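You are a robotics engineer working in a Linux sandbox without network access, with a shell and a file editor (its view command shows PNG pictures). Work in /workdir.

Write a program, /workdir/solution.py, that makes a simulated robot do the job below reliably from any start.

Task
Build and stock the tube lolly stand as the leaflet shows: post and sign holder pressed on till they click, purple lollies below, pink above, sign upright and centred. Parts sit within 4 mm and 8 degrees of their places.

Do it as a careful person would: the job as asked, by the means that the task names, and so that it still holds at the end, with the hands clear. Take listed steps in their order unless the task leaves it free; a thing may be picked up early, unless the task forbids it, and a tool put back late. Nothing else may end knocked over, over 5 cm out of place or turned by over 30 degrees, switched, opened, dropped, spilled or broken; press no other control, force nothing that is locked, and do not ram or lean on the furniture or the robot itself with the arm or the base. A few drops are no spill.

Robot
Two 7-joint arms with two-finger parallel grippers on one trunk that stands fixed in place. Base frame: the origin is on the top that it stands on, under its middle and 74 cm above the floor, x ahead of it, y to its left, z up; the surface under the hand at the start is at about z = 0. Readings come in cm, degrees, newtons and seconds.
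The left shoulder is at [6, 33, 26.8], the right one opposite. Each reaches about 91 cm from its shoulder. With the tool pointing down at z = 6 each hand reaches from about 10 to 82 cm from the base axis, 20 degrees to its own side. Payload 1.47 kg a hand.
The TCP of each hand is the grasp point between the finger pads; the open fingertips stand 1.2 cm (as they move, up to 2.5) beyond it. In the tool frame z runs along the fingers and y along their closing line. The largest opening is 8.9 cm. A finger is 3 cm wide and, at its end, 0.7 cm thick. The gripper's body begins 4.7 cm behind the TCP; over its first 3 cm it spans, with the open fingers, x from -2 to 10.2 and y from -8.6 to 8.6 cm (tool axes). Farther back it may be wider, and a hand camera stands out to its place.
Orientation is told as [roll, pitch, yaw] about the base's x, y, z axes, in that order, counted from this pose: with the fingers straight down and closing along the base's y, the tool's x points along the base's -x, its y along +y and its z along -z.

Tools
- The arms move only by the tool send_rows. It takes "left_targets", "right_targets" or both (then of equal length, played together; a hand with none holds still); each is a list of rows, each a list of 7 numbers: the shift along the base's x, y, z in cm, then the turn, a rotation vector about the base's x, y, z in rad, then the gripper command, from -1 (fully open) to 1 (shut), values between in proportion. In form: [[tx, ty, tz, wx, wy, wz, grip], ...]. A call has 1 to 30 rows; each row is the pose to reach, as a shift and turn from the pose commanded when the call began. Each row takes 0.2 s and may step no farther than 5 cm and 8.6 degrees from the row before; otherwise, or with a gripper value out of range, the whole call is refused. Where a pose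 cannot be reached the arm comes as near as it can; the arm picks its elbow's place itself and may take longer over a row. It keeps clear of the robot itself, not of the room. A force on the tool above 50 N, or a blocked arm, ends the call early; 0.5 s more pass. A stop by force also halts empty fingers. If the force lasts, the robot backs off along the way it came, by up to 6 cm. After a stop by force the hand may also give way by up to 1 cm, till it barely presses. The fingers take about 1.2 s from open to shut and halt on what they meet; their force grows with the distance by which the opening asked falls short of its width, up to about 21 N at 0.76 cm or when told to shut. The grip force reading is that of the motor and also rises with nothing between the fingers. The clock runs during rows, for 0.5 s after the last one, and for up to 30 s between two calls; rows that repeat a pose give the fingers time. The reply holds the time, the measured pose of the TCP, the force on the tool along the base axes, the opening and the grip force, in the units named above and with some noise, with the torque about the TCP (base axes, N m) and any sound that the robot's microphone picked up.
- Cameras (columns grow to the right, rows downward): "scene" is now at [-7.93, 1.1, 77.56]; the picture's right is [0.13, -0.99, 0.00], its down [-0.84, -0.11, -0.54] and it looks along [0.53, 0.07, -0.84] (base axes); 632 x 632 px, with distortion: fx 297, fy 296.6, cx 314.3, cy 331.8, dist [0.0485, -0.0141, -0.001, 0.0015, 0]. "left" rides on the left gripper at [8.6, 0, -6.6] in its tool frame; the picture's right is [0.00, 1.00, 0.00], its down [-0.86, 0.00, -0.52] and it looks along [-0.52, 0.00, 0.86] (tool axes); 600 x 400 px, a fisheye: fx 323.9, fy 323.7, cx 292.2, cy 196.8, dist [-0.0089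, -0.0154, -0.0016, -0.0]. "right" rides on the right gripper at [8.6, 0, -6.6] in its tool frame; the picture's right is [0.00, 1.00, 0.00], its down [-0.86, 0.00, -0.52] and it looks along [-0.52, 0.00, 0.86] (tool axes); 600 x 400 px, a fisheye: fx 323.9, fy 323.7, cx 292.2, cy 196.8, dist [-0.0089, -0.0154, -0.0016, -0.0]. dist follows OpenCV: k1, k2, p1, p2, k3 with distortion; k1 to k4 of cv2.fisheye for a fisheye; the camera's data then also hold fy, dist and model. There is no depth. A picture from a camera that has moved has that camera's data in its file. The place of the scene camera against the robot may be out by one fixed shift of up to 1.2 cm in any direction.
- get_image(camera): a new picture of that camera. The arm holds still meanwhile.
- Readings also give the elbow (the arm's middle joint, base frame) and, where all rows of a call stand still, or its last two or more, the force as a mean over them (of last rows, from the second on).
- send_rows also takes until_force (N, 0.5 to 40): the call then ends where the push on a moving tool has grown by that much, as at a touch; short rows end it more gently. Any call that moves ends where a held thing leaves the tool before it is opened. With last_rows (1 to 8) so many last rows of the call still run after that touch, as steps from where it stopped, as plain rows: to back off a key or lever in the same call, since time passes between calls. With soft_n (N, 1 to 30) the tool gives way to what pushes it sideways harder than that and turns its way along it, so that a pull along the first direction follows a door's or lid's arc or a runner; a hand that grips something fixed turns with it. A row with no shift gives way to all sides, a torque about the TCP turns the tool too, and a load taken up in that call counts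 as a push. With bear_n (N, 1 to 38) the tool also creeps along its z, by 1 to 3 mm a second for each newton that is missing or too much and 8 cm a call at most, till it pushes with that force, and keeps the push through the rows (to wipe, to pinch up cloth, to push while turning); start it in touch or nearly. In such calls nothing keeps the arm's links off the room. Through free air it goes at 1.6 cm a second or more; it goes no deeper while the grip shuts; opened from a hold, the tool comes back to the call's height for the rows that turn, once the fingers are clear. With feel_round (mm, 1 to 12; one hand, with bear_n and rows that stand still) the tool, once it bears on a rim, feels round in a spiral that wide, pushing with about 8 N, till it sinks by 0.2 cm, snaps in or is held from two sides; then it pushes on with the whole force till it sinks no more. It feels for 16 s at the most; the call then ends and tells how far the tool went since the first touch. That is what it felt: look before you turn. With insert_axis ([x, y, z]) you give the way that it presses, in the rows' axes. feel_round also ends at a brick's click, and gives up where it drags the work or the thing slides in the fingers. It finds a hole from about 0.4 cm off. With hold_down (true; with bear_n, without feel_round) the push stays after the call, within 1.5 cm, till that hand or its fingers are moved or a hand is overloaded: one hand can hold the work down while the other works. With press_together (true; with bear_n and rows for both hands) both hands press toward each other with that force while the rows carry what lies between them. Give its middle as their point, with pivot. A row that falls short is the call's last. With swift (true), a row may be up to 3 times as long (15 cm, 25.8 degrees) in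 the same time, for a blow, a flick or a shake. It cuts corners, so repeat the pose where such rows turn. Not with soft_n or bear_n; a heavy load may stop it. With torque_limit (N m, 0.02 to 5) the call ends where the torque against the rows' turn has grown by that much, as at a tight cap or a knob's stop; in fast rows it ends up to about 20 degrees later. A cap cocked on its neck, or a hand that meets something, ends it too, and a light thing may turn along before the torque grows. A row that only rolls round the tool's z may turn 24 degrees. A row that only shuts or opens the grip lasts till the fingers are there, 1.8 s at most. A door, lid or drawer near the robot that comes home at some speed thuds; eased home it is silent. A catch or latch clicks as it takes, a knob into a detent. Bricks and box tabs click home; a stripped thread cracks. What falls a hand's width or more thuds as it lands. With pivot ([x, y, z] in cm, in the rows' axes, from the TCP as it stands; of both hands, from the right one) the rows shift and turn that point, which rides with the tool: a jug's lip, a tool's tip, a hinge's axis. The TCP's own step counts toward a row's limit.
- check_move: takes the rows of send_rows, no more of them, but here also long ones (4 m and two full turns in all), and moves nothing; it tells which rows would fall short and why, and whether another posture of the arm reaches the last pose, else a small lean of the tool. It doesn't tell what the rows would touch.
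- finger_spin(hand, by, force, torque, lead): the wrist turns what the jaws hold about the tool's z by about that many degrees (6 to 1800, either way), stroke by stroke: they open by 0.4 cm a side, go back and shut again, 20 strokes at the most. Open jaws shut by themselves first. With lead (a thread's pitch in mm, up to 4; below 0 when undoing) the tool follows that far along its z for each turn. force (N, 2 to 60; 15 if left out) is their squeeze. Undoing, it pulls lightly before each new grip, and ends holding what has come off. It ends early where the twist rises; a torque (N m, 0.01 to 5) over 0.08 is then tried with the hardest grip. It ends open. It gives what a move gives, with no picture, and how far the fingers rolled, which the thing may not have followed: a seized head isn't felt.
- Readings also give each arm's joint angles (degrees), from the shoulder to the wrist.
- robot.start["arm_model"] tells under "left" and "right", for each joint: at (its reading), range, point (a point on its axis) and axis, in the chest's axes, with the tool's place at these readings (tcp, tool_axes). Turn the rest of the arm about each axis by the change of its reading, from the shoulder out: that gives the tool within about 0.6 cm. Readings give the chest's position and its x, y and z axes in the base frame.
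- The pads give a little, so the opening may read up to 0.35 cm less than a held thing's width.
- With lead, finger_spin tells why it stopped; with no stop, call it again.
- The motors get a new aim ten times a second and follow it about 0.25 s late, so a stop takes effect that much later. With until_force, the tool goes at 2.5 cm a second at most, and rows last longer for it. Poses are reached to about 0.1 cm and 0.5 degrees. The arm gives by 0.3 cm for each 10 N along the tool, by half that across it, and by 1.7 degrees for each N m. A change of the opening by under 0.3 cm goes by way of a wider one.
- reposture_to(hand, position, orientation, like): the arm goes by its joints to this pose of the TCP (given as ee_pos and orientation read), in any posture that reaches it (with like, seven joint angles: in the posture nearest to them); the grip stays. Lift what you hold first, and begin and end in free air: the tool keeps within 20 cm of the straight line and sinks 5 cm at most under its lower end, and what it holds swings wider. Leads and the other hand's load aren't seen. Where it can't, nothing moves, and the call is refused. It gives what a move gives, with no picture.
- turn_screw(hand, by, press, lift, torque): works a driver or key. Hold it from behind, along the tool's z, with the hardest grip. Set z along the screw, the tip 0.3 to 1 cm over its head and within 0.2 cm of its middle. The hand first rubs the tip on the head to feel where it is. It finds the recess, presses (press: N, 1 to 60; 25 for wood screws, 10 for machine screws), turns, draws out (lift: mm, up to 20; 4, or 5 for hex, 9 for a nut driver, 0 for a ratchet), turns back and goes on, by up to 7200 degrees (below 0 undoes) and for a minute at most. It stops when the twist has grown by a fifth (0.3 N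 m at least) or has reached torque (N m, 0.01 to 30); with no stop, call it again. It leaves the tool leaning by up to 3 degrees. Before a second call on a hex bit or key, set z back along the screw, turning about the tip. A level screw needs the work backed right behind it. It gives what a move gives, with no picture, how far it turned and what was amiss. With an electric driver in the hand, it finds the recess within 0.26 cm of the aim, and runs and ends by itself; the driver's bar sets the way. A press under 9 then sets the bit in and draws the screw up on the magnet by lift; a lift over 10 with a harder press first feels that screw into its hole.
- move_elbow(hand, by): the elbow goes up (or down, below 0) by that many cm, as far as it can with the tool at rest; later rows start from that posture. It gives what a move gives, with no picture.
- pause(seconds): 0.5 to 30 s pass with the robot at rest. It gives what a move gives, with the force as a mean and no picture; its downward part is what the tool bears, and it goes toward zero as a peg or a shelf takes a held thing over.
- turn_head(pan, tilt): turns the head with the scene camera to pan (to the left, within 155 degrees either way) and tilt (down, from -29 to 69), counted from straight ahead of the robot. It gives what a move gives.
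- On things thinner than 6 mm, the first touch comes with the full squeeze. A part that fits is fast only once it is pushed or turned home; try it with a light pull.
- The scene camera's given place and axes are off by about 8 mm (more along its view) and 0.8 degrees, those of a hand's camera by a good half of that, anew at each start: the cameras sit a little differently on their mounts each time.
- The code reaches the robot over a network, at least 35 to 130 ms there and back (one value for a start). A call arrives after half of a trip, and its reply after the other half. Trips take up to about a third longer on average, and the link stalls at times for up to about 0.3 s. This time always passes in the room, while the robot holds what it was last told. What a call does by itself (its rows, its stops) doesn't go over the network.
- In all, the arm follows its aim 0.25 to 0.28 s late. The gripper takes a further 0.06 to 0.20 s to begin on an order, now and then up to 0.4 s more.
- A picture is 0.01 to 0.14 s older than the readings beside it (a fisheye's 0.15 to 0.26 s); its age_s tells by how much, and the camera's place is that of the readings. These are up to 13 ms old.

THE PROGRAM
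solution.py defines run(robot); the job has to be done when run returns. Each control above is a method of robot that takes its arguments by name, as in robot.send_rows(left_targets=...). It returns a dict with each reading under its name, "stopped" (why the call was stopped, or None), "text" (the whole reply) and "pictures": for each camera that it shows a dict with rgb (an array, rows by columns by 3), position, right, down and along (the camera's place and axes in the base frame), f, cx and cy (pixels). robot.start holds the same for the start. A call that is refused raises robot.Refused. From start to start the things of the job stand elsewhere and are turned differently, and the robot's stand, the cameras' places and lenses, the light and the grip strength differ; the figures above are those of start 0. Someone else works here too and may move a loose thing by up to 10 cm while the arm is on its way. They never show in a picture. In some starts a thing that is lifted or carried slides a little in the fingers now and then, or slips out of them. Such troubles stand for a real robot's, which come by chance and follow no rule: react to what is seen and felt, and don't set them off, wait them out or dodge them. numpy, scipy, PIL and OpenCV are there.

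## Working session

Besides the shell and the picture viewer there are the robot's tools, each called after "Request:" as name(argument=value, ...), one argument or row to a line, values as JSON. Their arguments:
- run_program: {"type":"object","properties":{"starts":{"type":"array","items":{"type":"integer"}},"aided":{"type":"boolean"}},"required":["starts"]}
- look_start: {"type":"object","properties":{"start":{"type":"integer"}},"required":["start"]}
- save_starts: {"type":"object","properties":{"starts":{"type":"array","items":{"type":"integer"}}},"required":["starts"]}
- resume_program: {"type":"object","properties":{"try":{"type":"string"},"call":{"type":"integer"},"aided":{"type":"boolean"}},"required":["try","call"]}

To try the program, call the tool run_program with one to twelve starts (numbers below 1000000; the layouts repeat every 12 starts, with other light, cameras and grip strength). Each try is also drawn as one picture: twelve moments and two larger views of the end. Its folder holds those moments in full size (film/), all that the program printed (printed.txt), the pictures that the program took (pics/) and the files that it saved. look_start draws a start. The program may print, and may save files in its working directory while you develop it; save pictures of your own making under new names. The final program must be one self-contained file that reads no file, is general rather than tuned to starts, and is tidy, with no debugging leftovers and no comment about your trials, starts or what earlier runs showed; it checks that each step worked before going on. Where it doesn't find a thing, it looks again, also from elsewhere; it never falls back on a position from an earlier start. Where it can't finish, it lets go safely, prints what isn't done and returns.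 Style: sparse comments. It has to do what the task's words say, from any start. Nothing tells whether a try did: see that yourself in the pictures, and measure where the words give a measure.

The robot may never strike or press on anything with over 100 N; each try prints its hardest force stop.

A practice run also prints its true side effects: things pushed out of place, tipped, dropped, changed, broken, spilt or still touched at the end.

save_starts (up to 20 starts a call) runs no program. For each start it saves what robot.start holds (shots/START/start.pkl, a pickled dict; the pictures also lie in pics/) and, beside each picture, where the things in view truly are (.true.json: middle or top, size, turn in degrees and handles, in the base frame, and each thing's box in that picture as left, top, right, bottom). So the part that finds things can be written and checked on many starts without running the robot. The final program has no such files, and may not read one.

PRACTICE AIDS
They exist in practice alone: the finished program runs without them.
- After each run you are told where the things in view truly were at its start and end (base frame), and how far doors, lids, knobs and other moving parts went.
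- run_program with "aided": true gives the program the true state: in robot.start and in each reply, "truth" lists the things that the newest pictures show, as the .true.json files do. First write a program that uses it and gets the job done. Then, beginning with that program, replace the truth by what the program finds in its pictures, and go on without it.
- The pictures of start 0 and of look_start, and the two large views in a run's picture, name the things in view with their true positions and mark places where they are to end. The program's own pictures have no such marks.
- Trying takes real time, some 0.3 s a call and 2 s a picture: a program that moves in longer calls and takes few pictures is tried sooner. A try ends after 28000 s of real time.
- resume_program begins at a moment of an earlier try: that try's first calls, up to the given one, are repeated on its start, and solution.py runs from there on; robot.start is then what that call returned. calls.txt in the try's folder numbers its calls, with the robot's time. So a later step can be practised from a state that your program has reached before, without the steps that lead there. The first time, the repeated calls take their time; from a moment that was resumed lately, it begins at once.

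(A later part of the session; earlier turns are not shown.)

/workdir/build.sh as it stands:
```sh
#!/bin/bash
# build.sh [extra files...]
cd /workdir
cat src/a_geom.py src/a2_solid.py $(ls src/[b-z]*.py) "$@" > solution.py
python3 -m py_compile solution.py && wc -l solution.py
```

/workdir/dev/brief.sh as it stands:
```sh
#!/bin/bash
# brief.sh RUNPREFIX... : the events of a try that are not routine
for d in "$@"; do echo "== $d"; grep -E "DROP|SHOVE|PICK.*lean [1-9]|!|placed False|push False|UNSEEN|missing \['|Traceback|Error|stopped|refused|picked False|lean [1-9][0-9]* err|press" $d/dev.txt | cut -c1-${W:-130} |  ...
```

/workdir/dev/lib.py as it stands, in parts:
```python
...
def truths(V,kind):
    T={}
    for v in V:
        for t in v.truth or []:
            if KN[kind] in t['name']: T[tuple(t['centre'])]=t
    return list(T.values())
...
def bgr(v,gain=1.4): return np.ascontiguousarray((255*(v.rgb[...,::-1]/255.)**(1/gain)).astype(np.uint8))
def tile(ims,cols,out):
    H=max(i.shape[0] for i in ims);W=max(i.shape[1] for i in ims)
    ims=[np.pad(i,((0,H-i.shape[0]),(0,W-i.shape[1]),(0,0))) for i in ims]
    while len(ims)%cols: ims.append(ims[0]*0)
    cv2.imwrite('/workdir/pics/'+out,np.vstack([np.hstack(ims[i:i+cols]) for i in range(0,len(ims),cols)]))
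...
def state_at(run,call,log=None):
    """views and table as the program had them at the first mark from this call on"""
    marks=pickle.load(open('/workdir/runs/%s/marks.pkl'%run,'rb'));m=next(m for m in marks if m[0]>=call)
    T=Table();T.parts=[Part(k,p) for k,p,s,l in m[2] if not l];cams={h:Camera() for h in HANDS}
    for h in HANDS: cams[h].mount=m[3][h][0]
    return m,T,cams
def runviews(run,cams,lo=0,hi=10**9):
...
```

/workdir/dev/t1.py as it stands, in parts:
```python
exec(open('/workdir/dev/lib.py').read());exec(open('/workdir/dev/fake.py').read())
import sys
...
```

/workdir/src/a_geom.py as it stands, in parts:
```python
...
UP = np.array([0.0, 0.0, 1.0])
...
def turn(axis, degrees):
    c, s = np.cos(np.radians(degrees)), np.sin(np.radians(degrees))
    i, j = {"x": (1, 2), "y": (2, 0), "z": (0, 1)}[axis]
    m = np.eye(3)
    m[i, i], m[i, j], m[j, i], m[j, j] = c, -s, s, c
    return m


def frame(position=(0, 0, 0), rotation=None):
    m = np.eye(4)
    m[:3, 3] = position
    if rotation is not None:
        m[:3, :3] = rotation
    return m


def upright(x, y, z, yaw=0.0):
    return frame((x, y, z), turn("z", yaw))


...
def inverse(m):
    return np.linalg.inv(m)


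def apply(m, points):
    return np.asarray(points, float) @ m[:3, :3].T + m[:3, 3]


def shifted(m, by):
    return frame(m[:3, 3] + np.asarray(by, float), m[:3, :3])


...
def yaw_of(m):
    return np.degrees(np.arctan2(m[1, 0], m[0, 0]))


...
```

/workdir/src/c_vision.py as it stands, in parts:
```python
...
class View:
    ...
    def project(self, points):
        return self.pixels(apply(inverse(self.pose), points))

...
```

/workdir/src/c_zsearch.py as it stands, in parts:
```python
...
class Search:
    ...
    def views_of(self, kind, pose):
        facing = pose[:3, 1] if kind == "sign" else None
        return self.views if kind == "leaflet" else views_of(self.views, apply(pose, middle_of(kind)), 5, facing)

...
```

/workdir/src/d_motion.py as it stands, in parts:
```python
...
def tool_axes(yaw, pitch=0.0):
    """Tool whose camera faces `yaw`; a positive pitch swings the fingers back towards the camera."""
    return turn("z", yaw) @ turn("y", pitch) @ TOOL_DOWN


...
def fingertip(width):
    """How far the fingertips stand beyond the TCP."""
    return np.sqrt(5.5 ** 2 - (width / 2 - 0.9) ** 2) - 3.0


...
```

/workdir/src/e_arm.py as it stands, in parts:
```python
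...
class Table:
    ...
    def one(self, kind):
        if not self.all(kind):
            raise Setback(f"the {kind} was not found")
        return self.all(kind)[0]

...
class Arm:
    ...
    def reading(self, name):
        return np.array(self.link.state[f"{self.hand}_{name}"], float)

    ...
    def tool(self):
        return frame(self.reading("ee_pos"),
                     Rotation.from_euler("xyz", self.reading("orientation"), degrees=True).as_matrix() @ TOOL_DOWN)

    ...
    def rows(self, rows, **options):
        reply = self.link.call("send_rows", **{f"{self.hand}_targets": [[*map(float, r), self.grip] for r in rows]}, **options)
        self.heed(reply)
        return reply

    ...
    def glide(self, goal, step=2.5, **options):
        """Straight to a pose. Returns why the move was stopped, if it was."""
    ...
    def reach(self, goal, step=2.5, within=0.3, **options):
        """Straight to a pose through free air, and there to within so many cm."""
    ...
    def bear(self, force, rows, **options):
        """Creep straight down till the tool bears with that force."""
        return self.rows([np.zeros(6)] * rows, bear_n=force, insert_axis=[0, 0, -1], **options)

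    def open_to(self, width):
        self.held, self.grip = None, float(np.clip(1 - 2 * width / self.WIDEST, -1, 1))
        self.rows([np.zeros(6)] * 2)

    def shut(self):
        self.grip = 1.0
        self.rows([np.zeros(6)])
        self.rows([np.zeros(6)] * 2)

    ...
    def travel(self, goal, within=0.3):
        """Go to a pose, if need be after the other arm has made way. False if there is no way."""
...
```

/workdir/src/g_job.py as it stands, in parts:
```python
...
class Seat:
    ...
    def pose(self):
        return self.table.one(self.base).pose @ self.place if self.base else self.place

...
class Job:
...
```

Request:
run_program(
  starts=[128,129,130,131,132,134,135,136],
  aided=true,
)

```text
start 128: the program ran to its end; ended at 857 s after 426 calls; force stops 0; side effects: none; picture: runs/048_start128/film.png
truly, at the start (base frame, cm): weighted stand foot middle [39.3, -5.7, 1.9], turned -86.0 degrees; upper tier middle [13.4, 19.2, 1.2], turned -12.0 degrees; stand sign middle [11.6, -14.1, 5.1], turned -86.0 degrees; purple tube lolly middle [42.3, 7.1, 4.0], turned 139.0 degrees; purple tube lolly middle [51.9, 38.3, 4.0], turned 41.0 degrees; purple tube lolly middle [44.1, 14.4, 4.0], turned 100.0 degrees; purple tube lolly middle [37.1, 7.5, 4.0], turned -16.0 degrees; pink tube lolly middle [24.9, -11.7, 4.0], turned -74.0 degrees; pink tube lolly middle [32.8, -22.7, 4.0], turned -56.0 degrees; pink tube lolly middle [37.1, -51.0, 4.0], turned -114.0 degrees; pink tube lolly middle [21.8, -38.3, 4.0], turned -151.0 degrees; stand post middle [20.1, 6.1, 8.2], turned -129.0 degrees; sign holder middle [22.5, -17.6, 3.9], turned -73.0 degrees; leaflet middle [61.4, -8.1, 13.3], turned -91.0 degrees; strawberry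 lolly tray middle [33.0, -35.0, 1.1], turned -90.0 degrees; parts block middle [17.9, 3.3, 1.3], turned -129.0 degrees
truly, at the end (base frame, cm): weighted stand foot middle [39.3, -5.7, 1.9], turned -86.0 degrees; upper tier middle [39.3, -5.7, 13.8], turned 94.0 degrees; stand sign middle [14.2, -2.0, 1.5], turned 163.0 degrees; purple tube lolly middle [39.7, -12.2, 5.8], turned 128.0 degrees; purple tube lolly middle [32.7, -6.1, 5.8], turned -64.0 degrees; purple tube lolly middle [38.8, 0.9, 5.8], turned 88.0 degrees; purple tube lolly middle [45.8, -5.3, 5.8], turned -28.0 degrees; pink tube lolly middle [42.5, -8.3, 17.0], turned -176.0 degrees; pink tube lolly middle [36.2, -2.9, 17.0], turned -96.0 degrees; pink tube lolly middle [36.6, -8.7, 17.0], turned -49.0 degrees; pink tube lolly middle [42.0, -2.5, 17.0], turned -102.0 degrees; stand post middle [39.3, -5.7, 9.4], turned -86.0 degrees; sign holder middle [39.3, -5.7, 19.0], turned -86.0 degrees; strawberry lolly tray middle [33.0, -35.0, 1.1], turned -90.0 degrees; grape lolly tray middle [33.0, 29.0, 1.1], turned -90.0 degrees; leaflet middle [61.4, -8.1, 13.3], turned -91.0 degrees
Setback: the sign slipped out of the fingers.
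RuntimeError: enough
calls 427, real 501 s, cpu 55 s

start 129: the program ran to its end; ended at 985 s after 487 calls; force stops 0; side effects: none; picture: runs/048_start129/film.png
truly, at the start (base frame, cm): weighted stand foot middle [33.6, 3.1, 1.9], turned -90.0 degrees; upper tier middle [15.6, 17.6, 1.2], turned -59.0 degrees; stand sign middle [16.0, -13.9, 5.1], turned -76.0 degrees; purple tube lolly middle [28.3, 44.9, 4.0], turned 146.0 degrees; purple tube lolly middle [16.4, 36.4, 4.0], turned -135.0 degrees; purple tube lolly middle [27.0, 22.1, 4.0], turned -43.0 degrees; pink tube lolly middle [20.1, -4.1, 4.0], turned -31.0 degrees; pink tube lolly middle [24.1, -17.3, 4.0], turned 42.0 degrees; pink tube lolly middle [4.7, -15.8, 4.0], turned -3.0 degrees; pink tube lolly middle [29.2, -33.9, 4.4], turned 150.0 degrees; stand post middle [13.0, 4.2, 8.2], turned -90.0 degrees; sign holder middle [29.4, -15.8, 3.9], turned 163.0 degrees; leaflet middle [55.6, -1.6, 13.3], turned -89.0 degrees; strawberry lolly tray middle [34.5, -34.0, 1.1], turned -120.0 degrees; grape lolly tray middle [28.0, 34.0, 1.1], turned -90.0 degrees; gumball refill box middle [52.0, 74.0, 5.0], turned -98.0 degrees
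truly, at the end (base frame, cm): weighted stand foot middle [33.6, 3.1, 1.9], turned -90.0 degrees; upper tier middle [33.6, 3.1, 13.8], turned -90.0 degrees; stand sign middle [28.8, -10.2, 1.1], turned -73.0 degrees; purple tube lolly middle [33.7, 9.6, 5.8], turned 26.0 degrees; purple tube lolly middle [27.0, 3.1, 5.8], turned 150.0 degrees; purple tube lolly middle [33.6, -3.5, 5.8], turned 85.0 degrees; purple tube lolly middle [40.3, 3.0, 5.8], turned 34.0 degrees; pink tube lolly middle [30.7, 6.0, 17.0], turned 44.0 degrees; pink tube lolly middle [36.6, 0.2, 17.0], turned -18.0 degrees; pink tube lolly middle [36.5, 5.9, 17.0], turned 4.0 degrees; pink tube lolly middle [30.8, 0.2, 17.0], turned -178.0 degrees; stand post middle [33.6, 3.1, 9.4], turned -90.0 degrees; sign holder middle [33.7, 3.0, 19.0], turned -90.0 degrees; strawberry lolly tray middle [34.5, -34.0, 1.1], turned -120.0 degrees; grape lolly tray middle [28.0, 34.0, 1.1], turned -90.0 degrees
Setback: the purple slipped out of the fingers.
Setback: the sign slipped out of the fingers.
RuntimeError: enough
calls 488, real 559 s, cpu 70 s

start 130: the program ran to its end; ended at 761 s after 395 calls; force stops 0; side effects: none; picture: runs/048_start130/film.png
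truly, at the start (base frame, cm): weighted stand foot middle [40.5, 1.0, 1.9], turned 0.0 degrees; upper tier middle [36.4, 20.7, 1.2], turned -93.0 degrees; stand sign middle [21.9, -12.3, 5.1], turned -84.0 degrees; purple tube lolly middle [20.3, 27.3, 4.0], turned 2.0 degrees; purple tube lolly middle [25.9, 23.5, 4.0], turned -78.0 degrees; purple tube lolly middle [45.8, 37.4, 4.0], turned 176.0 degrees; purple tube lolly middle [22.8, 49.9, 4.0], turned 73.0 degrees; pink tube lolly middle [31.1, -17.6, 4.0], turned 175.0 degrees; pink tube lolly middle [44.0, -13.2, 4.0], turned 102.0 degrees; pink tube lolly middle [27.7, -6.3, 4.0], turned -20.0 degrees; pink tube lolly middle [44.5, -31.1, 4.0], turned -41.0 degrees; stand post middle [22.6, 9.7, 8.2], turned -109.0 degrees; sign holder middle [13.7, 18.4, 3.9], turned -149.0 degrees; leaflet middle [61.4, 5.7, 13.3], turned -90.0 degrees; grape lolly tray middle [33.0, 39.0, 1.1], turned -90.0 degrees; parts block middle [21.5, 6.4, 1.3], turned -109.0 degrees
truly, at the end (base frame, cm): weighted stand foot middle [40.5, 1.0, 1.9], turned 0.0 degrees; upper tier middle [40.5, 1.0, 13.8], turned -179.0 degrees; stand sign middle [30.9, -10.6, 0.5], turned -38.0 degrees; purple tube lolly middle [40.5, -5.5, 5.8], turned -28.0 degrees; purple tube lolly middle [47.1, 1.1, 5.8], turned -122.0 degrees; purple tube lolly middle [33.9, 1.0, 5.8], turned 131.0 degrees; purple tube lolly middle [40.5, 7.7, 5.8], turned -1.0 degrees; pink tube lolly middle [43.4, 4.0, 17.0], turned -155.0 degrees; pink tube lolly middle [37.7, -1.9, 17.0], turned -168.0 degrees; pink tube lolly middle [37.6, 3.8, 17.0], turned 98.0 degrees; pink tube lolly middle [43.5, -1.8, 17.0], turned -101.0 degrees; stand post middle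 [40.5, 1.0, 9.4], turned 0.0 degrees; sign holder middle [40.5, 1.1, 19.0], turned 180.0 degrees; grape lolly tray middle [33.0, 39.0, 1.1], turned -90.0 degrees; strawberry lolly tray middle [33.9, -25.5, 1.1], turned -86.0 degrees
Setback: the sign slipped out of the fingers.
RuntimeError: enough
calls 396, real 457 s, cpu 55 s

start 131: the program ran to its end; ended at 741 s after 402 calls; force stops 0; side effects: none; picture: runs/048_start131/film.png
truly, at the start (base frame, cm): weighted stand foot middle [35.3, 7.7, 1.9], turned -81.0 degrees; upper tier middle [14.6, 21.5, 1.2], turned 3.0 degrees; stand sign middle [23.2, -9.7, 5.1], turned -93.0 degrees; purple tube lolly middle [21.5, 40.1, 4.0], turned -33.0 degrees; purple tube lolly middle [34.6, 49.5, 4.0], turned -44.0 degrees; purple tube lolly middle [44.2, 20.9, 4.0], turned -128.0 degrees; purple tube lolly middle [33.1, 27.9, 4.0], turned -94.0 degrees; pink tube lolly middle [41.4, -16.4, 4.0], turned 129.0 degrees; pink tube lolly middle [41.4, -31.5, 4.4], turned -46.0 degrees; pink tube lolly middle [14.6, -19.5, 4.0], turned -55.0 degrees; pink tube lolly middle [29.7, -10.7, 4.0], turned 81.0 degrees; stand post middle [16.2, 9.1, 8.2], turned -84.0 degrees; sign holder middle [13.2, -10.4, 3.9], turned 172.0 degrees; leaflet middle [59.7, -1.0, 13.3], turned -94.0 degrees; sign rest middle [23.2, -9.7, 1.0], turned -93.0 degrees; grape lolly tray middle [33.0, 39.0, 1.1], turned -90.0 degrees
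truly, at the end (base frame, cm): weighted stand foot middle [35.4, 7.7, 1.9], turned -81.0 degrees; upper tier middle [35.4, 7.7, 13.8], turned -81.0 degrees; stand sign middle [31.1, -8.5, 0.2], turned -92.0 degrees; purple tube lolly middle [36.4, 1.1, 5.8], turned -99.0 degrees; purple tube lolly middle [28.8, 6.6, 5.8], turned 175.0 degrees; purple tube lolly middle [41.9, 8.7, 5.8], turned -134.0 degrees; purple tube lolly middle [34.4, 14.3, 5.8], turned -130.0 degrees; pink tube lolly middle [32.9, 4.4, 17.0], turned 138.0 degrees; pink tube lolly middle [32.1, 10.1, 17.0], turned -66.0 degrees; pink tube lolly middle [37.8, 11.0, 17.0], turned -16.0 degrees; pink tube lolly middle [38.7, 5.3, 17.0], turned 60.0 degrees; stand post middle [35.4, 7.7, 9.4], turned -81.0 degrees; sign holder middle [35.3, 7.7, 19.0], turned 99.0 degrees; strawberry lolly tray middle [36.4, -27.9, 1.1], turned -98.0 degrees; grape lolly tray middle [33.0, 39.0, 1.1], turned -90.0 degrees
Setback: the sign slipped out of the fingers.
RuntimeError: enough
calls 403, real 441 s, cpu 55 s

start 132: the program ran to its end; ended at 1111 s after 588 calls; force stops 0; side effects: none; picture: runs/048_start132/film.png
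truly, at the start (base frame, cm): weighted stand foot middle [36.8, -4.1, 1.9], turned 82.0 degrees; upper tier middle [35.0, 17.2, 1.2], turned 46.0 degrees; stand sign middle [20.5, -8.8, 5.1], turned -68.0 degrees; purple tube lolly middle [30.7, 51.3, 4.0], turned -66.0 degrees; purple tube lolly middle [48.6, 39.6, 4.0], turned -71.0 degrees; purple tube lolly middle [22.3, 19.3, 4.0], turned 115.0 degrees; purple tube lolly middle [46.8, 28.1, 4.0], turned 18.0 degrees; pink tube lolly middle [14.6, -18.0, 4.0], turned 124.0 degrees; pink tube lolly middle [31.0, -16.5, 4.0], turned 3.0 degrees; pink tube lolly middle [20.2, -16.9, 4.0], turned 93.0 degrees; pink tube lolly middle [37.7, -36.1, 4.0], turned -101.0 degrees; stand post middle [19.4, 11.4, 8.2], turned -108.0 degrees; sign holder middle [3.4, 17.2, 3.9], turned -92.0 degrees; leaflet middle [59.6, 10.8, 13.3], turned -90.0 degrees; grape lolly tray middle [33.0, 39.0, 1.1], turned -90.0 degrees; parts block middle [18.4, 8.1, 1.3], turned -108.0 degrees
truly, at the end (base frame, cm): weighted stand foot middle [36.8, -4.1, 1.9], turned 82.0 degrees; upper tier middle [36.8, -4.2, 13.8], turned -98.0 degrees; stand sign middle [36.9, -4.2, 25.8], turned 82.0 degrees; purple tube lolly middle [30.2, -3.2, 5.8], turned -149.0 degrees; purple tube lolly middle [37.8, 2.4, 5.8], turned -124.0 degrees; purple tube lolly middle [35.9, -10.6, 5.8], turned 121.0 degrees; purple tube lolly middle [43.4, -5.1, 5.8], turned 26.0 degrees; pink tube lolly middle [34.4, -0.9, 17.0], turned 73.0 degrees; pink tube lolly middle [39.4, -7.4, 17.0], turned 24.0 degrees; pink tube lolly middle [33.5, -6.7, 17.0], turned -125.0 degrees; pink tube lolly middle [40.1, -1.7, 17.0], turned -79.0 degrees; stand post middle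 [36.8, -4.1, 9.4], turned -98.0 degrees; sign holder middle [36.8, -4.1, 19.0], turned -98.0 degrees; grape lolly tray middle [33.0, 39.0, 1.1], turned -90.0 degrees; strawberry lolly tray middle [33.0, -25.0, 1.1], turned -90.0 degrees; leaflet middle [59.6, 10.8, 13.3], turned -90.0 degrees
Setback: the sign slipped out of the fingers.
Setback: the sign part is not where it was.
Setback: the sign part is not where it was.
The stand is built and stocked.
calls 589, real 630 s, cpu 68 s

start 134: the program ran to its end; ended at 822 s after 438 calls; force stops 0; side effects: none; picture: runs/048_start134/film.png
truly, at the start (base frame, cm): weighted stand foot middle [35.1, 10.8, 1.9], turned -93.0 degrees; upper tier middle [24.6, 28.4, 1.2], turned -79.0 degrees; stand sign middle [22.2, -6.0, 5.1], turned -91.0 degrees; purple tube lolly middle [39.0, 24.0, 4.0], turned -86.0 degrees; purple tube lolly middle [12.8, 24.4, 4.0], turned -122.0 degrees; purple tube lolly middle [52.7, 31.3, 4.0], turned 41.0 degrees; purple tube lolly middle [44.7, 54.0, 4.0], turned 117.0 degrees; pink tube lolly middle [39.2, -9.5, 4.0], turned -131.0 degrees; pink tube lolly middle [23.5, -16.8, 4.0], turned -7.0 degrees; stand post middle [18.5, 15.8, 8.2], turned -94.0 degrees; sign holder middle [31.0, -3.1, 3.9], turned 98.0 degrees; leaflet middle [56.4, 4.4, 13.3], turned -90.0 degrees; grape lolly tray middle [33.0, 44.0, 1.1], turned -90.0 degrees; strawberry lolly tray middle [36.6, -17.4, 1.1], turned -104.0 degrees; sign rest middle [22.2, -6.0, 1.0], turned -91.0 degrees; gumball refill box middle [57.0, 84.0, 5.0], turned -98.0 degrees
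truly, at the end (base frame, cm): weighted stand foot middle [35.1, 10.8, 1.9], turned -93.0 degrees; upper tier middle [35.1, 10.8, 13.8], turned 87.0 degrees; stand sign middle [25.2, -2.3, 1.5], turned -92.0 degrees; purple tube lolly middle [28.6, 11.1, 5.8], turned -119.0 degrees; purple tube lolly middle [41.7, 10.5, 5.8], turned 145.0 degrees; purple tube lolly middle [34.9, 4.2, 5.8], turned -66.0 degrees; purple tube lolly middle [35.4, 17.4, 5.8], turned 49.0 degrees; pink tube lolly middle [32.3, 13.9, 17.0], turned -77.0 degrees; pink tube lolly middle [37.8, 7.8, 17.0], turned -11.0 degrees; pink tube lolly middle [32.1, 8.0, 17.0], turned -126.0 degrees; pink tube lolly middle [38.2, 13.6, 17.0], turned 91.0 degrees; stand post middle [35.1, 10.8, 9.4], turned -93.0 degrees; sign holder middle [35.1, 10.8, 19.0], turned 87.0 degrees; grape lolly tray middle [33.0, 44.0, 1.1], turned -90.0 degrees; strawberry lolly tray middle [36.6, -17.4, 1.1], turned -104.0 degrees
Setback: the sign slipped out of the fingers.
RuntimeError: enough
calls 439, real 489 s, cpu 60 s

start 135: the program ran to its end; ended at 1207 s after 606 calls; force stops 0; side effects: none; picture: runs/048_start135/film.png
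truly, at the start (base frame, cm): weighted stand foot middle [36.8, 5.2, 1.9], turned -97.0 degrees; upper tier middle [17.4, 23.2, 1.2], turned 96.0 degrees; stand sign middle [16.3, -14.7, 5.1], turned -63.0 degrees; purple tube lolly middle [54.4, 40.1, 4.0], turned -158.0 degrees; purple tube lolly middle [15.2, 13.3, 4.0], turned 74.0 degrees; purple tube lolly middle [31.8, 32.3, 4.4], turned -62.0 degrees; purple tube lolly middle [33.8, 19.6, 4.0], turned 64.0 degrees; pink tube lolly middle [50.0, -23.4, 4.0], turned 96.0 degrees; pink tube lolly middle [45.5, -28.9, 4.0], turned -65.0 degrees; pink tube lolly middle [37.4, -10.2, 4.0], turned 164.0 degrees; pink tube lolly middle [33.7, -16.1, 4.0], turned -132.0 degrees; stand post middle [21.8, 6.5, 8.2], turned -91.0 degrees; sign holder middle [14.3, -4.8, 3.9], turned 36.0 degrees; leaflet middle [59.2, 3.6, 13.3], turned -94.0 degrees; grape lolly tray middle [37.3, 30.8, 1.1], turned -89.0 degrees; parts block middle [21.8, 3.0, 1.3], turned -91.0 degrees
truly, at the end (base frame, cm): weighted stand foot middle [36.8, 5.2, 1.9], turned -97.0 degrees; upper tier middle [36.8, 5.2, 13.8], turned 82.0 degrees; stand sign middle [36.9, 5.3, 25.8], turned -97.0 degrees; purple tube lolly middle [36.0, -1.4, 5.8], turned 87.0 degrees; purple tube lolly middle [30.3, 6.0, 5.8], turned 21.0 degrees; purple tube lolly middle [37.7, 11.7, 5.8], turned -69.0 degrees; purple tube lolly middle [43.4, 4.5, 5.8], turned -67.0 degrees; pink tube lolly middle [34.3, 8.5, 17.0], turned -30.0 degrees; pink tube lolly middle [39.4, 1.9, 17.0], turned -137.0 degrees; pink tube lolly middle [40.1, 7.7, 17.0], turned -144.0 degrees; pink tube lolly middle [33.6, 2.7, 17.0], turned -154.0 degrees; stand post middle [36.8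, 5.2, 9.4], turned -97.0 degrees; sign holder middle [36.9, 5.2, 19.0], turned 83.0 degrees; grape lolly tray middle [37.3, 30.8, 1.1], turned -89.0 degrees; strawberry lolly tray middle [33.0, -30.0, 1.1], turned -90.0 degrees
Setback: the purple could not be found.
Setback: the purple slipped out of the fingers.
Setback: the sign slipped out of the fingers.
The stand is built and stocked.
calls 607, real 657 s, cpu 69 s

start 136: the program ran to its end; ended at 2169 s after 964 calls; force stops 0; side effects: none; picture: runs/048_start136/film.png
truly, at the start (base frame, cm): weighted stand foot middle [34.1, 5.9, 1.9], turned -92.0 degrees; upper tier middle [17.0, 18.2, 1.2], turned 78.0 degrees; stand sign middle [24.7, -12.5, 5.1], turned -104.0 degrees; purple tube lolly middle [30.1, 20.1, 4.0], turned -30.0 degrees; purple tube lolly middle [42.7, 18.6, 4.0], turned 75.0 degrees; purple tube lolly middle [22.9, 31.2, 4.0], turned 60.0 degrees; purple tube lolly middle [46.5, 34.2, 4.4], turned 64.0 degrees; pink tube lolly middle [37.9, -9.8, 4.0], turned 22.0 degrees; pink tube lolly middle [17.8, -15.4, 4.0], turned -168.0 degrees; pink tube lolly middle [6.3, -22.3, 4.0], turned -104.0 degrees; pink tube lolly middle [39.5, -16.0, 4.0], turned -118.0 degrees; stand post middle [17.0, 4.8, 8.2], turned -99.0 degrees; sign holder middle [47.1, -14.0, 3.9], turned -41.0 degrees; leaflet middle [61.6, -7.7, 13.3], turned -90.0 degrees; grape lolly tray middle [41.8, 32.3, 1.1], turned -84.0 degrees; sign rest middle [24.7, -12.5, 1.0], turned -104.0 degrees
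truly, at the end (base frame, cm): weighted stand foot middle [34.0, 5.9, 1.9], turned -92.0 degrees; upper tier middle [34.1, 6.0, 13.8], turned 90.0 degrees; stand sign middle [41.7, -32.9, 6.4], turned 180.0 degrees; purple tube lolly middle [34.3, 12.5, 5.8], turned -33.0 degrees; purple tube lolly middle [33.8, -0.7, 5.8], turned 53.0 degrees; purple tube lolly middle [40.7, 5.8, 5.8], turned 28.0 degrees; purple tube lolly middle [27.5, 6.1, 5.8], turned 17.0 degrees; pink tube lolly middle [31.2, 3.1, 17.0], turned 69.0 degrees; pink tube lolly middle [31.1, 8.8, 17.0], turned 179.0 degrees; pink tube lolly middle [37.0, 8.9, 17.0], turned -173.0 degrees; pink tube lolly middle [36.9, 3.1, 17.0], turned 106.0 degrees; stand post middle [34.0, 5.9, 9.4], turned -92.0 degrees; sign holder middle [34.1, 5.9, 19.0], turned -93.0 degrees; grape lolly tray middle [41.8, 32.3, 1.1], turned -84.0 degrees; strawberry lolly tray middle [33.0, -30.0, 1.1], turned -90.0 degrees
Setback: the sign slipped out of the fingers.
Setback: the sign could not be found.
Setback: the sign part is not where it was.
Setback: the sign part is not where it was.
Setback: the sign part met something: stopped in row 3 (right hand): the force on the tool changed by as much as was asked; the commanded pose now lies on the row's line, as far along as the tool got.
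Setback: the sign part met something: stopped in row 3 (right hand): the force on the tool changed by as much as was asked; the commanded pose now lies on the row's line, as far along as the tool got.
Setback: the sign part could not be put down.
Setback: the sign part could not be put down.
Setback: the sign part could not be put down.
Setback: the sign part could not be put down.
Setback: the sign part could not be put down.
Setback: the sign part could not be put down.
Setback: the sign part could not be put down.
Setback: the sign part could not be put down.
Not done: pink, sign, centring the sign
calls 965, real 1410 s, cpu 135 s
```

```bash
cd /workdir && for s in 132 135 136; do dev/brief.sh runs/048_start$s | cut -c1-130 | head -22; done; for s in 128 129 130 131 134; do grep -A4 "DROP" runs/048_start$s/dev.txt | grep -v '\[send\|slipped' | cut -c1-110; done; cat > /tmp/s.py <<'E'
exec(open('dev/lib.py').read())
ims=[]
for s in (128,129,130,131,132,134,135,136):
    run='048_start%d'%s;c0=int([l for l in open('runs/%s/dev.txt'%run) if 'DROP' in l][0].split()[0])
    m,T,cams=state_at(run,c0+8);V=runviews(run,cams,c0,m[0]);t=truths(V,'sign')[-1];c=np.array(t['centre'])
    v=views_of(V,c,4,UP)[0]
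    uv=v.project(c);k=380/(2*15*324/np.linalg.norm(c-v.pose[:3,3]))
    M=np.array([[-k,0,190+k*uv[0]],[0,-k,190+k*uv[1]]]);ims.append(cv2.warpAffine(bgr(v),M,(380,380),flags=cv2.INTER_CUBIC));cv2.putText(ims[-1],'%d tilt %d'%(s,t['tilt']),(5,20),0,.6,(0,255,255),2)
tile(ims,4,'signs.png')
E
python3 /tmp/s.py
```

```text
== runs/048_start132
 349 DROP sign [35.12 -5.76 30.21]
 352   ! place the sign slipped out of the fingers
 399       sign  [ 34.61 -12.21  13.17] lean 5 err[-0.54 -4.54  0.16 -0.49  0.53]
 399 PICK sign right [ 34.61 -12.21  13.17] lean 5 cost 1.9 pitch 0
 408   ! pick the sign part is not where it was
 461       sign  [32.73 -8.43 13.22] lean 10 err[-1.26 -0.94  0.14 -0.34  6.41]
 461 PICK sign right [32.73 -8.43 13.22] lean 10 cost 4.5 pitch 15
 518       sign  [ 34.71 -11.08  13.11] lean 5 err[-0.45 -3.4   0.1  -0.38  0.63]
 518 PICK sign left [ 34.71 -11.08  13.11] lean 5 cost 3.0 pitch 0
== runs/048_start135
  58       missing ['purple'] empty 12
 107   ! place the purple slipped out of the fingers
 157       purple  [33.71 19.45  1.07] lean 87 err[-0.01 -0.08  0.17  0.   -2.85]
 230 PICK purple left [33.71 19.45  1.07] lean 87 cost 7.1 pitch 60
 478 DROP sign [27.53 -9.08 20.6 ]
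 481   ! place the sign slipped out of the fingers
== runs/048_start136
 356 DROP sign [32.07  1.58 27.3 ]
 359   ! place the sign slipped out of the fingers
 413       missing ['sign'] empty 1
 464       sign  [30.98  0.93 13.23] lean 10 err[-1.06 -1.39  0.16 -0.43  3.83]
 464 PICK sign left [30.98  0.93 13.23] lean 10 cost 3.8 pitch 15
 471   ! pick the sign part is not where it was
 519       sign  [32.32  5.9  18.57] lean 90 err[  0.01  -0.97   1.04 -89.82  84.3 ]
 519 PICK sign right [32.32  5.9  18.57] lean 90 cost 3.6 pitch 15
 579       sign  [32.03  5.93 18.64] lean 90 err[ -0.04  -0.91   1.14 -88.55  84.09]
 579 PICK sign right [32.03  5.93 18.64] lean 90 cost 3.7 pitch 15
 599    hold UNSEEN err[ -0.01  -1.16   0.97   0.2  -91.  ] sup [0.28 0.04] n324 tip moved [0. 0. 0.] swing -0.0
 600   ! place the sign part met something: stopped in row 3 (right hand): the force on the tool changed by as much as was asked; 
 620       sign  [ 42.9  -32.98  31.6 ] lean 15 err[  0.84   0.02   1.24   0.1  -60.  ]
 625    hold UNSEEN err[ -0.03  -1.17   1.     2.3  -90.  ] sup [0.3  0.03] n325 tip moved [0. 0. 0.] swing -0.0
 630    push False off [-0.18 -0.27  1.92] F [0.4 0.6 5.1]
 638    push False off [-0.23 -0.41  2.  ] F [0.8 0.5 3.7]
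 648    push False off [-0.14 -0.41  1.9 ] F [-0.6  1.6  4. ]
 656    push False off [-0.14 -0.42  1.95] F [1.5 1.5 4.1]
 663    push False off [ 0.04 -0.35  2.  ] F [0.9 0.3 3.1]
 664    placed False  err[  0.16  -1.06   0.79  13.21 -90.82] sup [0.09 0.02] n264
 670    hold UNSEEN err[  0.19   0.91   0.94   6.91 -87.82] sup [0.   0.02] n235 tip moved [0. 0. 0.] swing -0.0
 379 DROP sign [38.87 -5.58 28.72]
 426 STOCK 17 views; edges [-63.   56.5  66. ] 
 426       sign  [13.08 -6.19  0.41] lean 74 err[ 0.14 -0.05  0.16  0.12  1.85]
 435 DROP sign [ 24.23 -10.02  19.32]
 487 STOCK 19 views; edges [-56.5  61.5  66. ] 
 487       sign  [ 24.67 -11.36   0.76] lean 86 err[0.17 0.13 0.01 0.24 1.53]
 346 DROP sign [33.72 -6.61 21.47]
 395 STOCK 19 views; edges [-52.   66.5  66. ] 
 395       sign  [33.69 -7.12  0.35] lean 89 err[-0.01 -0.03 -0.05 -0.6   0.79]
 354 DROP sign [26.23 -8.32 15.96]
 402 STOCK 19 views; edges [-52.   66.5  66. ] 
 402       sign  [26.69 -8.41  0.35] lean 91 err[ 0.09 -0.04  0.07  0.25  1.08]
 380 DROP sign [29.13 -2.26 21.23]
 438 STOCK 18 views; edges [-46.5  71.5  66. ] 
 438       sign  [29.34 -2.49  0.34] lean 74 err[-0.19 -0.02  0.07 -0.41  2.16]
```

View /workdir/pics/signs.png

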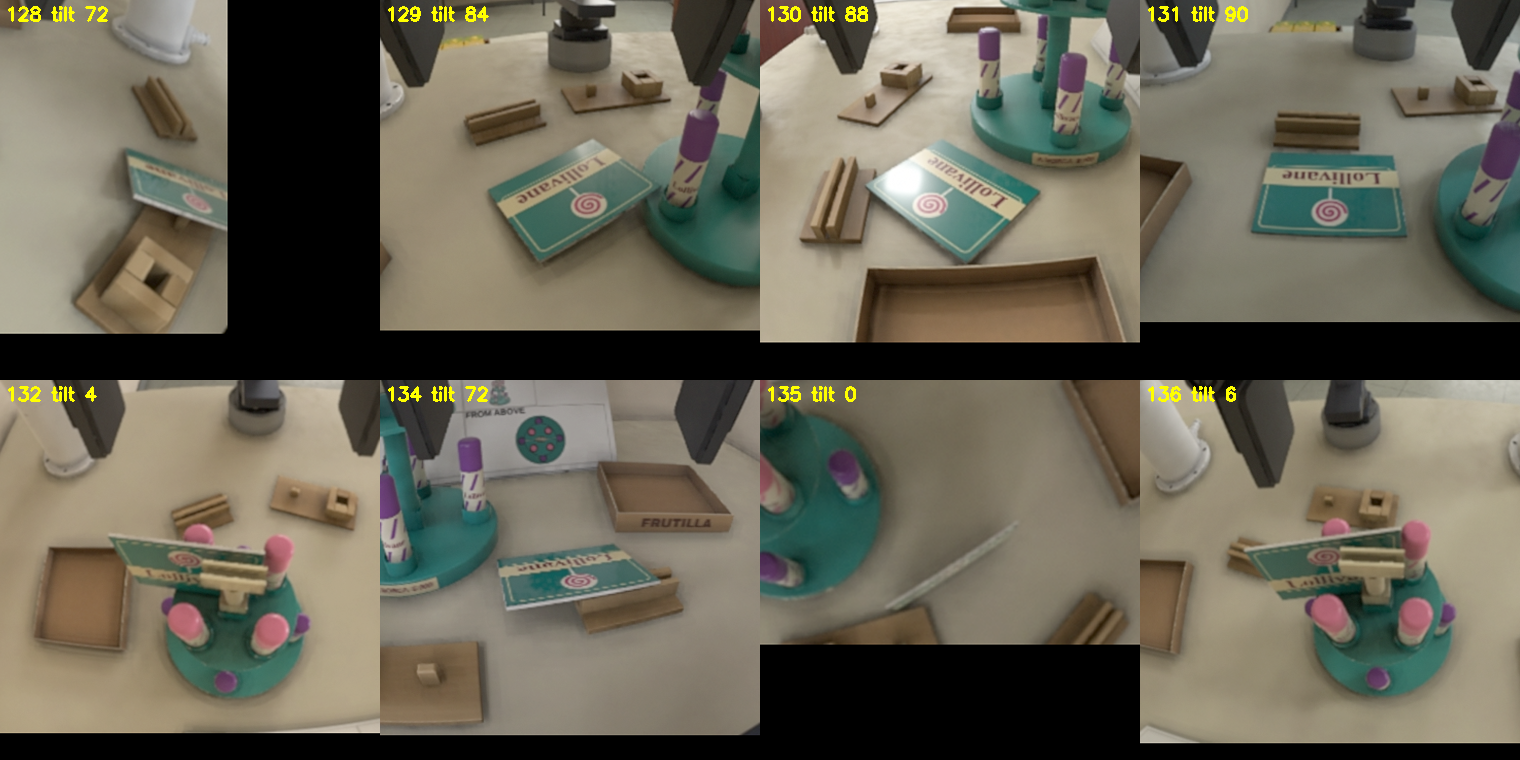

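```bash
cd /workdir && python3 dev/mkresume.py 048_start131 402 -52 66.5 && cat > /tmp/x1.py <<'E'

def run(robot):
    np.set_printoptions(precision=2,suppress=True)
    J=Job(robot);arm=J.arms[1];sign=J.table.one('sign')
    def truth():
        t=[t for t in robot.get_image(camera='right')['truth'] if t['name']=='stand sign']
        return t and t[0]
    def say(tag,look=False):
        t=look and truth()
        print(tag,arm.tool[:3,3],arm.reading('contact_force'),arm.width,arm.reading('grip_force'),t and (t['centre'],t['yaw'],t['tilt']))
    c=apply(sign.pose,4.5*UP);arm.travel(frame((*c[:2],9),tool_axes(yaw_of(sign.pose))))
    t=truth();print(t)
    # corner
    F=upright(*t['centre'][:2],0,t['yaw'])
    goal=F@frame((-5.5+2.3,4.5-2.3,fingertip(3.5)+0.03),tool_axes(-45))
    arm.open_to(5);print(arm.travel(shifted(goal,5*UP)));arm.glide(goal,.5,until_force=4);say('down')
    arm.grip=1-2*3.0/8.9;arm.rows([np.zeros(6)]*8);say('shut',1)
    arm.glide(shifted(arm.tool,2*UP),.3);say('up',1)
    arm.glide(goal,.5,until_force=4);arm.open_to(8.9);arm.glide(shifted(arm.tool,6*UP));say('free',1)
    t=truth();F=upright(*t['centre'][:2],0,t['yaw'])
    tip=fingertip(8.9)
    goal=F@frame((0,0,tip),tool_axes(0))
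    print(arm.travel(shifted(goal,4*UP)));arm.reach(shifted(goal,1*UP),.5,.03)
    for f in (4,15,30):
        arm.bear(f,10);say('bear %d'%f)
    arm.shut();say('shut',1)
    arm.glide(shifted(arm.tool,3*UP),.3);say('up',1)
    if arm.width<8:
        arm.open_to(8.9);t=truth();F=upright(*t['centre'][:2],0,t['yaw']);goal=F@frame((0,0,tip),tool_axes(0))
        heel=frame((0,4.44,tip))
        def rolled(a,y,z): return goal@frame((0,y,-z))@heel@frame(rotation=turn('x',a))@inverse(heel)
        arm.reach(rolled(5,.6,1),.5,.1);arm.glide(rolled(5,.6,-.3),.2,until_force=3);say('heel')
        arm.glide(arm.tool@frame((0,-1,0),np.eye(3))@frame((0,0,0)) if 0 else shifted(arm.tool,-goal[:3,1]+.05*UP),.2);say('pushed',1)
        arm.glide(arm.tool@heel@frame(rotation=turn('x',-5))@inverse(heel),.3);say('level')
        for f in (4,15,30):
            arm.bear(f,10);say('bear %d'%f)
        arm.shut();say('shut',1)
        arm.glide(shifted(arm.tool,3*UP),.3);say('up',1)
    arm.open_to(8.9);say('open',1)
E
./build.sh /tmp/res.py /tmp/x1.py
```

```text
402 shove
2033 solution.py
```

Request:
resume_program(
  try="048_start131",
  call=402,
  aided=true,
)

```text
start 131: the program ran to its end; ended at 799 s after 34 calls; force stops 0; side effects: none; picture: runs/049_start131/film.png
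truly, at the start (base frame, cm): weighted stand foot middle [35.3, 7.7, 1.9], turned -81.0 degrees; upper tier middle [14.6, 21.5, 1.2], turned 3.0 degrees; stand sign middle [23.2, -9.7, 5.1], turned -93.0 degrees; purple tube lolly middle [21.5, 40.1, 4.0], turned -33.0 degrees; purple tube lolly middle [34.6, 49.5, 4.0], turned -44.0 degrees; purple tube lolly middle [44.2, 20.9, 4.0], turned -128.0 degrees; purple tube lolly middle [33.1, 27.9, 4.0], turned -94.0 degrees; pink tube lolly middle [41.4, -16.4, 4.0], turned 129.0 degrees; pink tube lolly middle [41.4, -31.5, 4.4], turned -46.0 degrees; pink tube lolly middle [14.6, -19.5, 4.0], turned -55.0 degrees; pink tube lolly middle [29.7, -10.7, 4.0], turned 81.0 degrees; stand post middle [16.2, 9.1, 8.2], turned -84.0 degrees; sign holder middle [13.2, -10.4, 3.9], turned 172.0 degrees; leaflet middle [59.7, -1.0, 13.3], turned -94.0 degrees; sign rest middle [23.2, -9.7, 1.0], turned -93.0 degrees; grape lolly tray middle [33.0, 39.0, 1.1], turned -90.0 degrees
truly, at the end (base frame, cm): weighted stand foot middle [35.3, 7.7, 1.9], turned -81.0 degrees; upper tier middle [35.3, 7.7, 13.8], turned -84.0 degrees; stand sign middle [31.0, -8.5, 0.2], turned -92.0 degrees; purple tube lolly middle [36.4, 1.1, 5.8], turned -99.0 degrees; purple tube lolly middle [28.8, 6.6, 5.8], turned 175.0 degrees; purple tube lolly middle [41.9, 8.7, 5.8], turned -134.0 degrees; purple tube lolly middle [34.4, 14.3, 5.8], turned -130.0 degrees; pink tube lolly middle [32.8, 4.5, 17.0], turned 143.0 degrees; pink tube lolly middle [32.2, 10.3, 17.0], turned -72.0 degrees; pink tube lolly middle [38.0, 10.9, 17.0], turned -22.0 degrees; pink tube lolly middle [38.6, 5.1, 17.0], turned 62.0 degrees; stand post middle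 [35.3, 7.7, 9.4], turned -81.0 degrees; sign holder middle [35.3, 7.7, 19.0], turned 99.0 degrees; sign rest middle [23.2, -9.7, 1.0], turned -93.0 degrees; strawberry lolly tray middle [36.4, -27.9, 1.1], turned -98.0 degrees; parts block middle [16.6, 5.6, 1.3], turned -84.0 degrees
{'name': 'stand sign', 'centre': [31.1, -8.5, 0.2], 'size': [11.0, 0.3, 9.0], 'yaw': -92.0, 'tilt': 90, 'foot_top_z': [0.0, 0.3]}
True
down [33.34 -5.21  2.59] [ 0.  -0.8  1.6] 4.97 0.0 False
shut [33.45 -5.12  2.77] [-0.2  0.6  5.3] 3.09 1.3 ([31.2, -8.4, 0.1], -92.0, 90)
up [33.38 -5.26  2.89] [ 0.2 -0.4  0.4] 2.99 0.1 ([31.2, -8.4, 0.2], -92.0, 90)
free [33.38 -5.4   8.76] [-0.5 -0.9  0.3] 8.87 0.1 ([31.2, -8.4, 0.2], -92.0, 90)
False
bear 4 [31.21 -8.46  1.43] [ 0.4 -0.6  5.3] 8.87 0.6 False
bear 15 [31.25 -8.35  1.27] [-1.5 -2.4 15. ] 9.01 0.9 False
bear 30 [31.32 -8.26  1.25] [-5.8 -4.3 29.7] 9.01 1.1 False
shut [31.36 -8.21  1.26] [-3.5 -3.4 26.2] 9.01 27.7 ([31.3, -8.3, 0.1], -92.0, 90)
up [31.14 -8.46  3.13] [ 0.7 -0.2  0.3] 9.01 27.7 ([31.1, -8.5, 2.0], -92.0, 89)
open [31.15 -8.45  3.13] [ 0.7  0.  -0.5] 8.89 0.0 ([31.0, -8.5, 0.2], -92.0, 90)
```

```bash
cd /workdir && cp keep/v2.py solution.py && wc -l solution.py src/*.py && cat build.sh && ls dev keep && ls -d 0[4-5]* 2>/dev/null | tail -30; ls
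```

```text
  1983 solution.py
   114 src/a2_solid.py
    88 src/a_geom.py
    70 src/b_parts.py
   271 src/c_vision.py
   233 src/c_zsearch.py
   122 src/d_motion.py
   368 src/e_arm.py
   160 src/f_plan.py
   557 src/g_job.py
  3966 total
#!/bin/bash
# build.sh [extra files...]
cd /workdir
cat src/a_geom.py src/a2_solid.py $(ls src/[b-z]*.py) "$@" > solution.py
python3 -m py_compile solution.py && wc -l solution.py
dev:
at.py
b1.py
base0.py
brief.sh
calls.py
dims.py
drop.py
drop2.py
drop3.py
drop4.py
fake.py
finals.py
kin0.py
lib.py
lim.py
mc.py
mc2.py
mk_holds.py
mkresume.py
mount0.npy
rec.py
replay.py
restock.py
stop1.py
sub.py
t1.py
t_holder.py
t_holds.py
t_holds2.py
t_sign.py
tucks.py
v0.py

keep:
src_0815
src_1340
src_v1
v1.py
v2.py
__pycache__
build.sh
dev
keep
mont.py
pics
runs
shots
solution.py
src
start0
tabl.py
```

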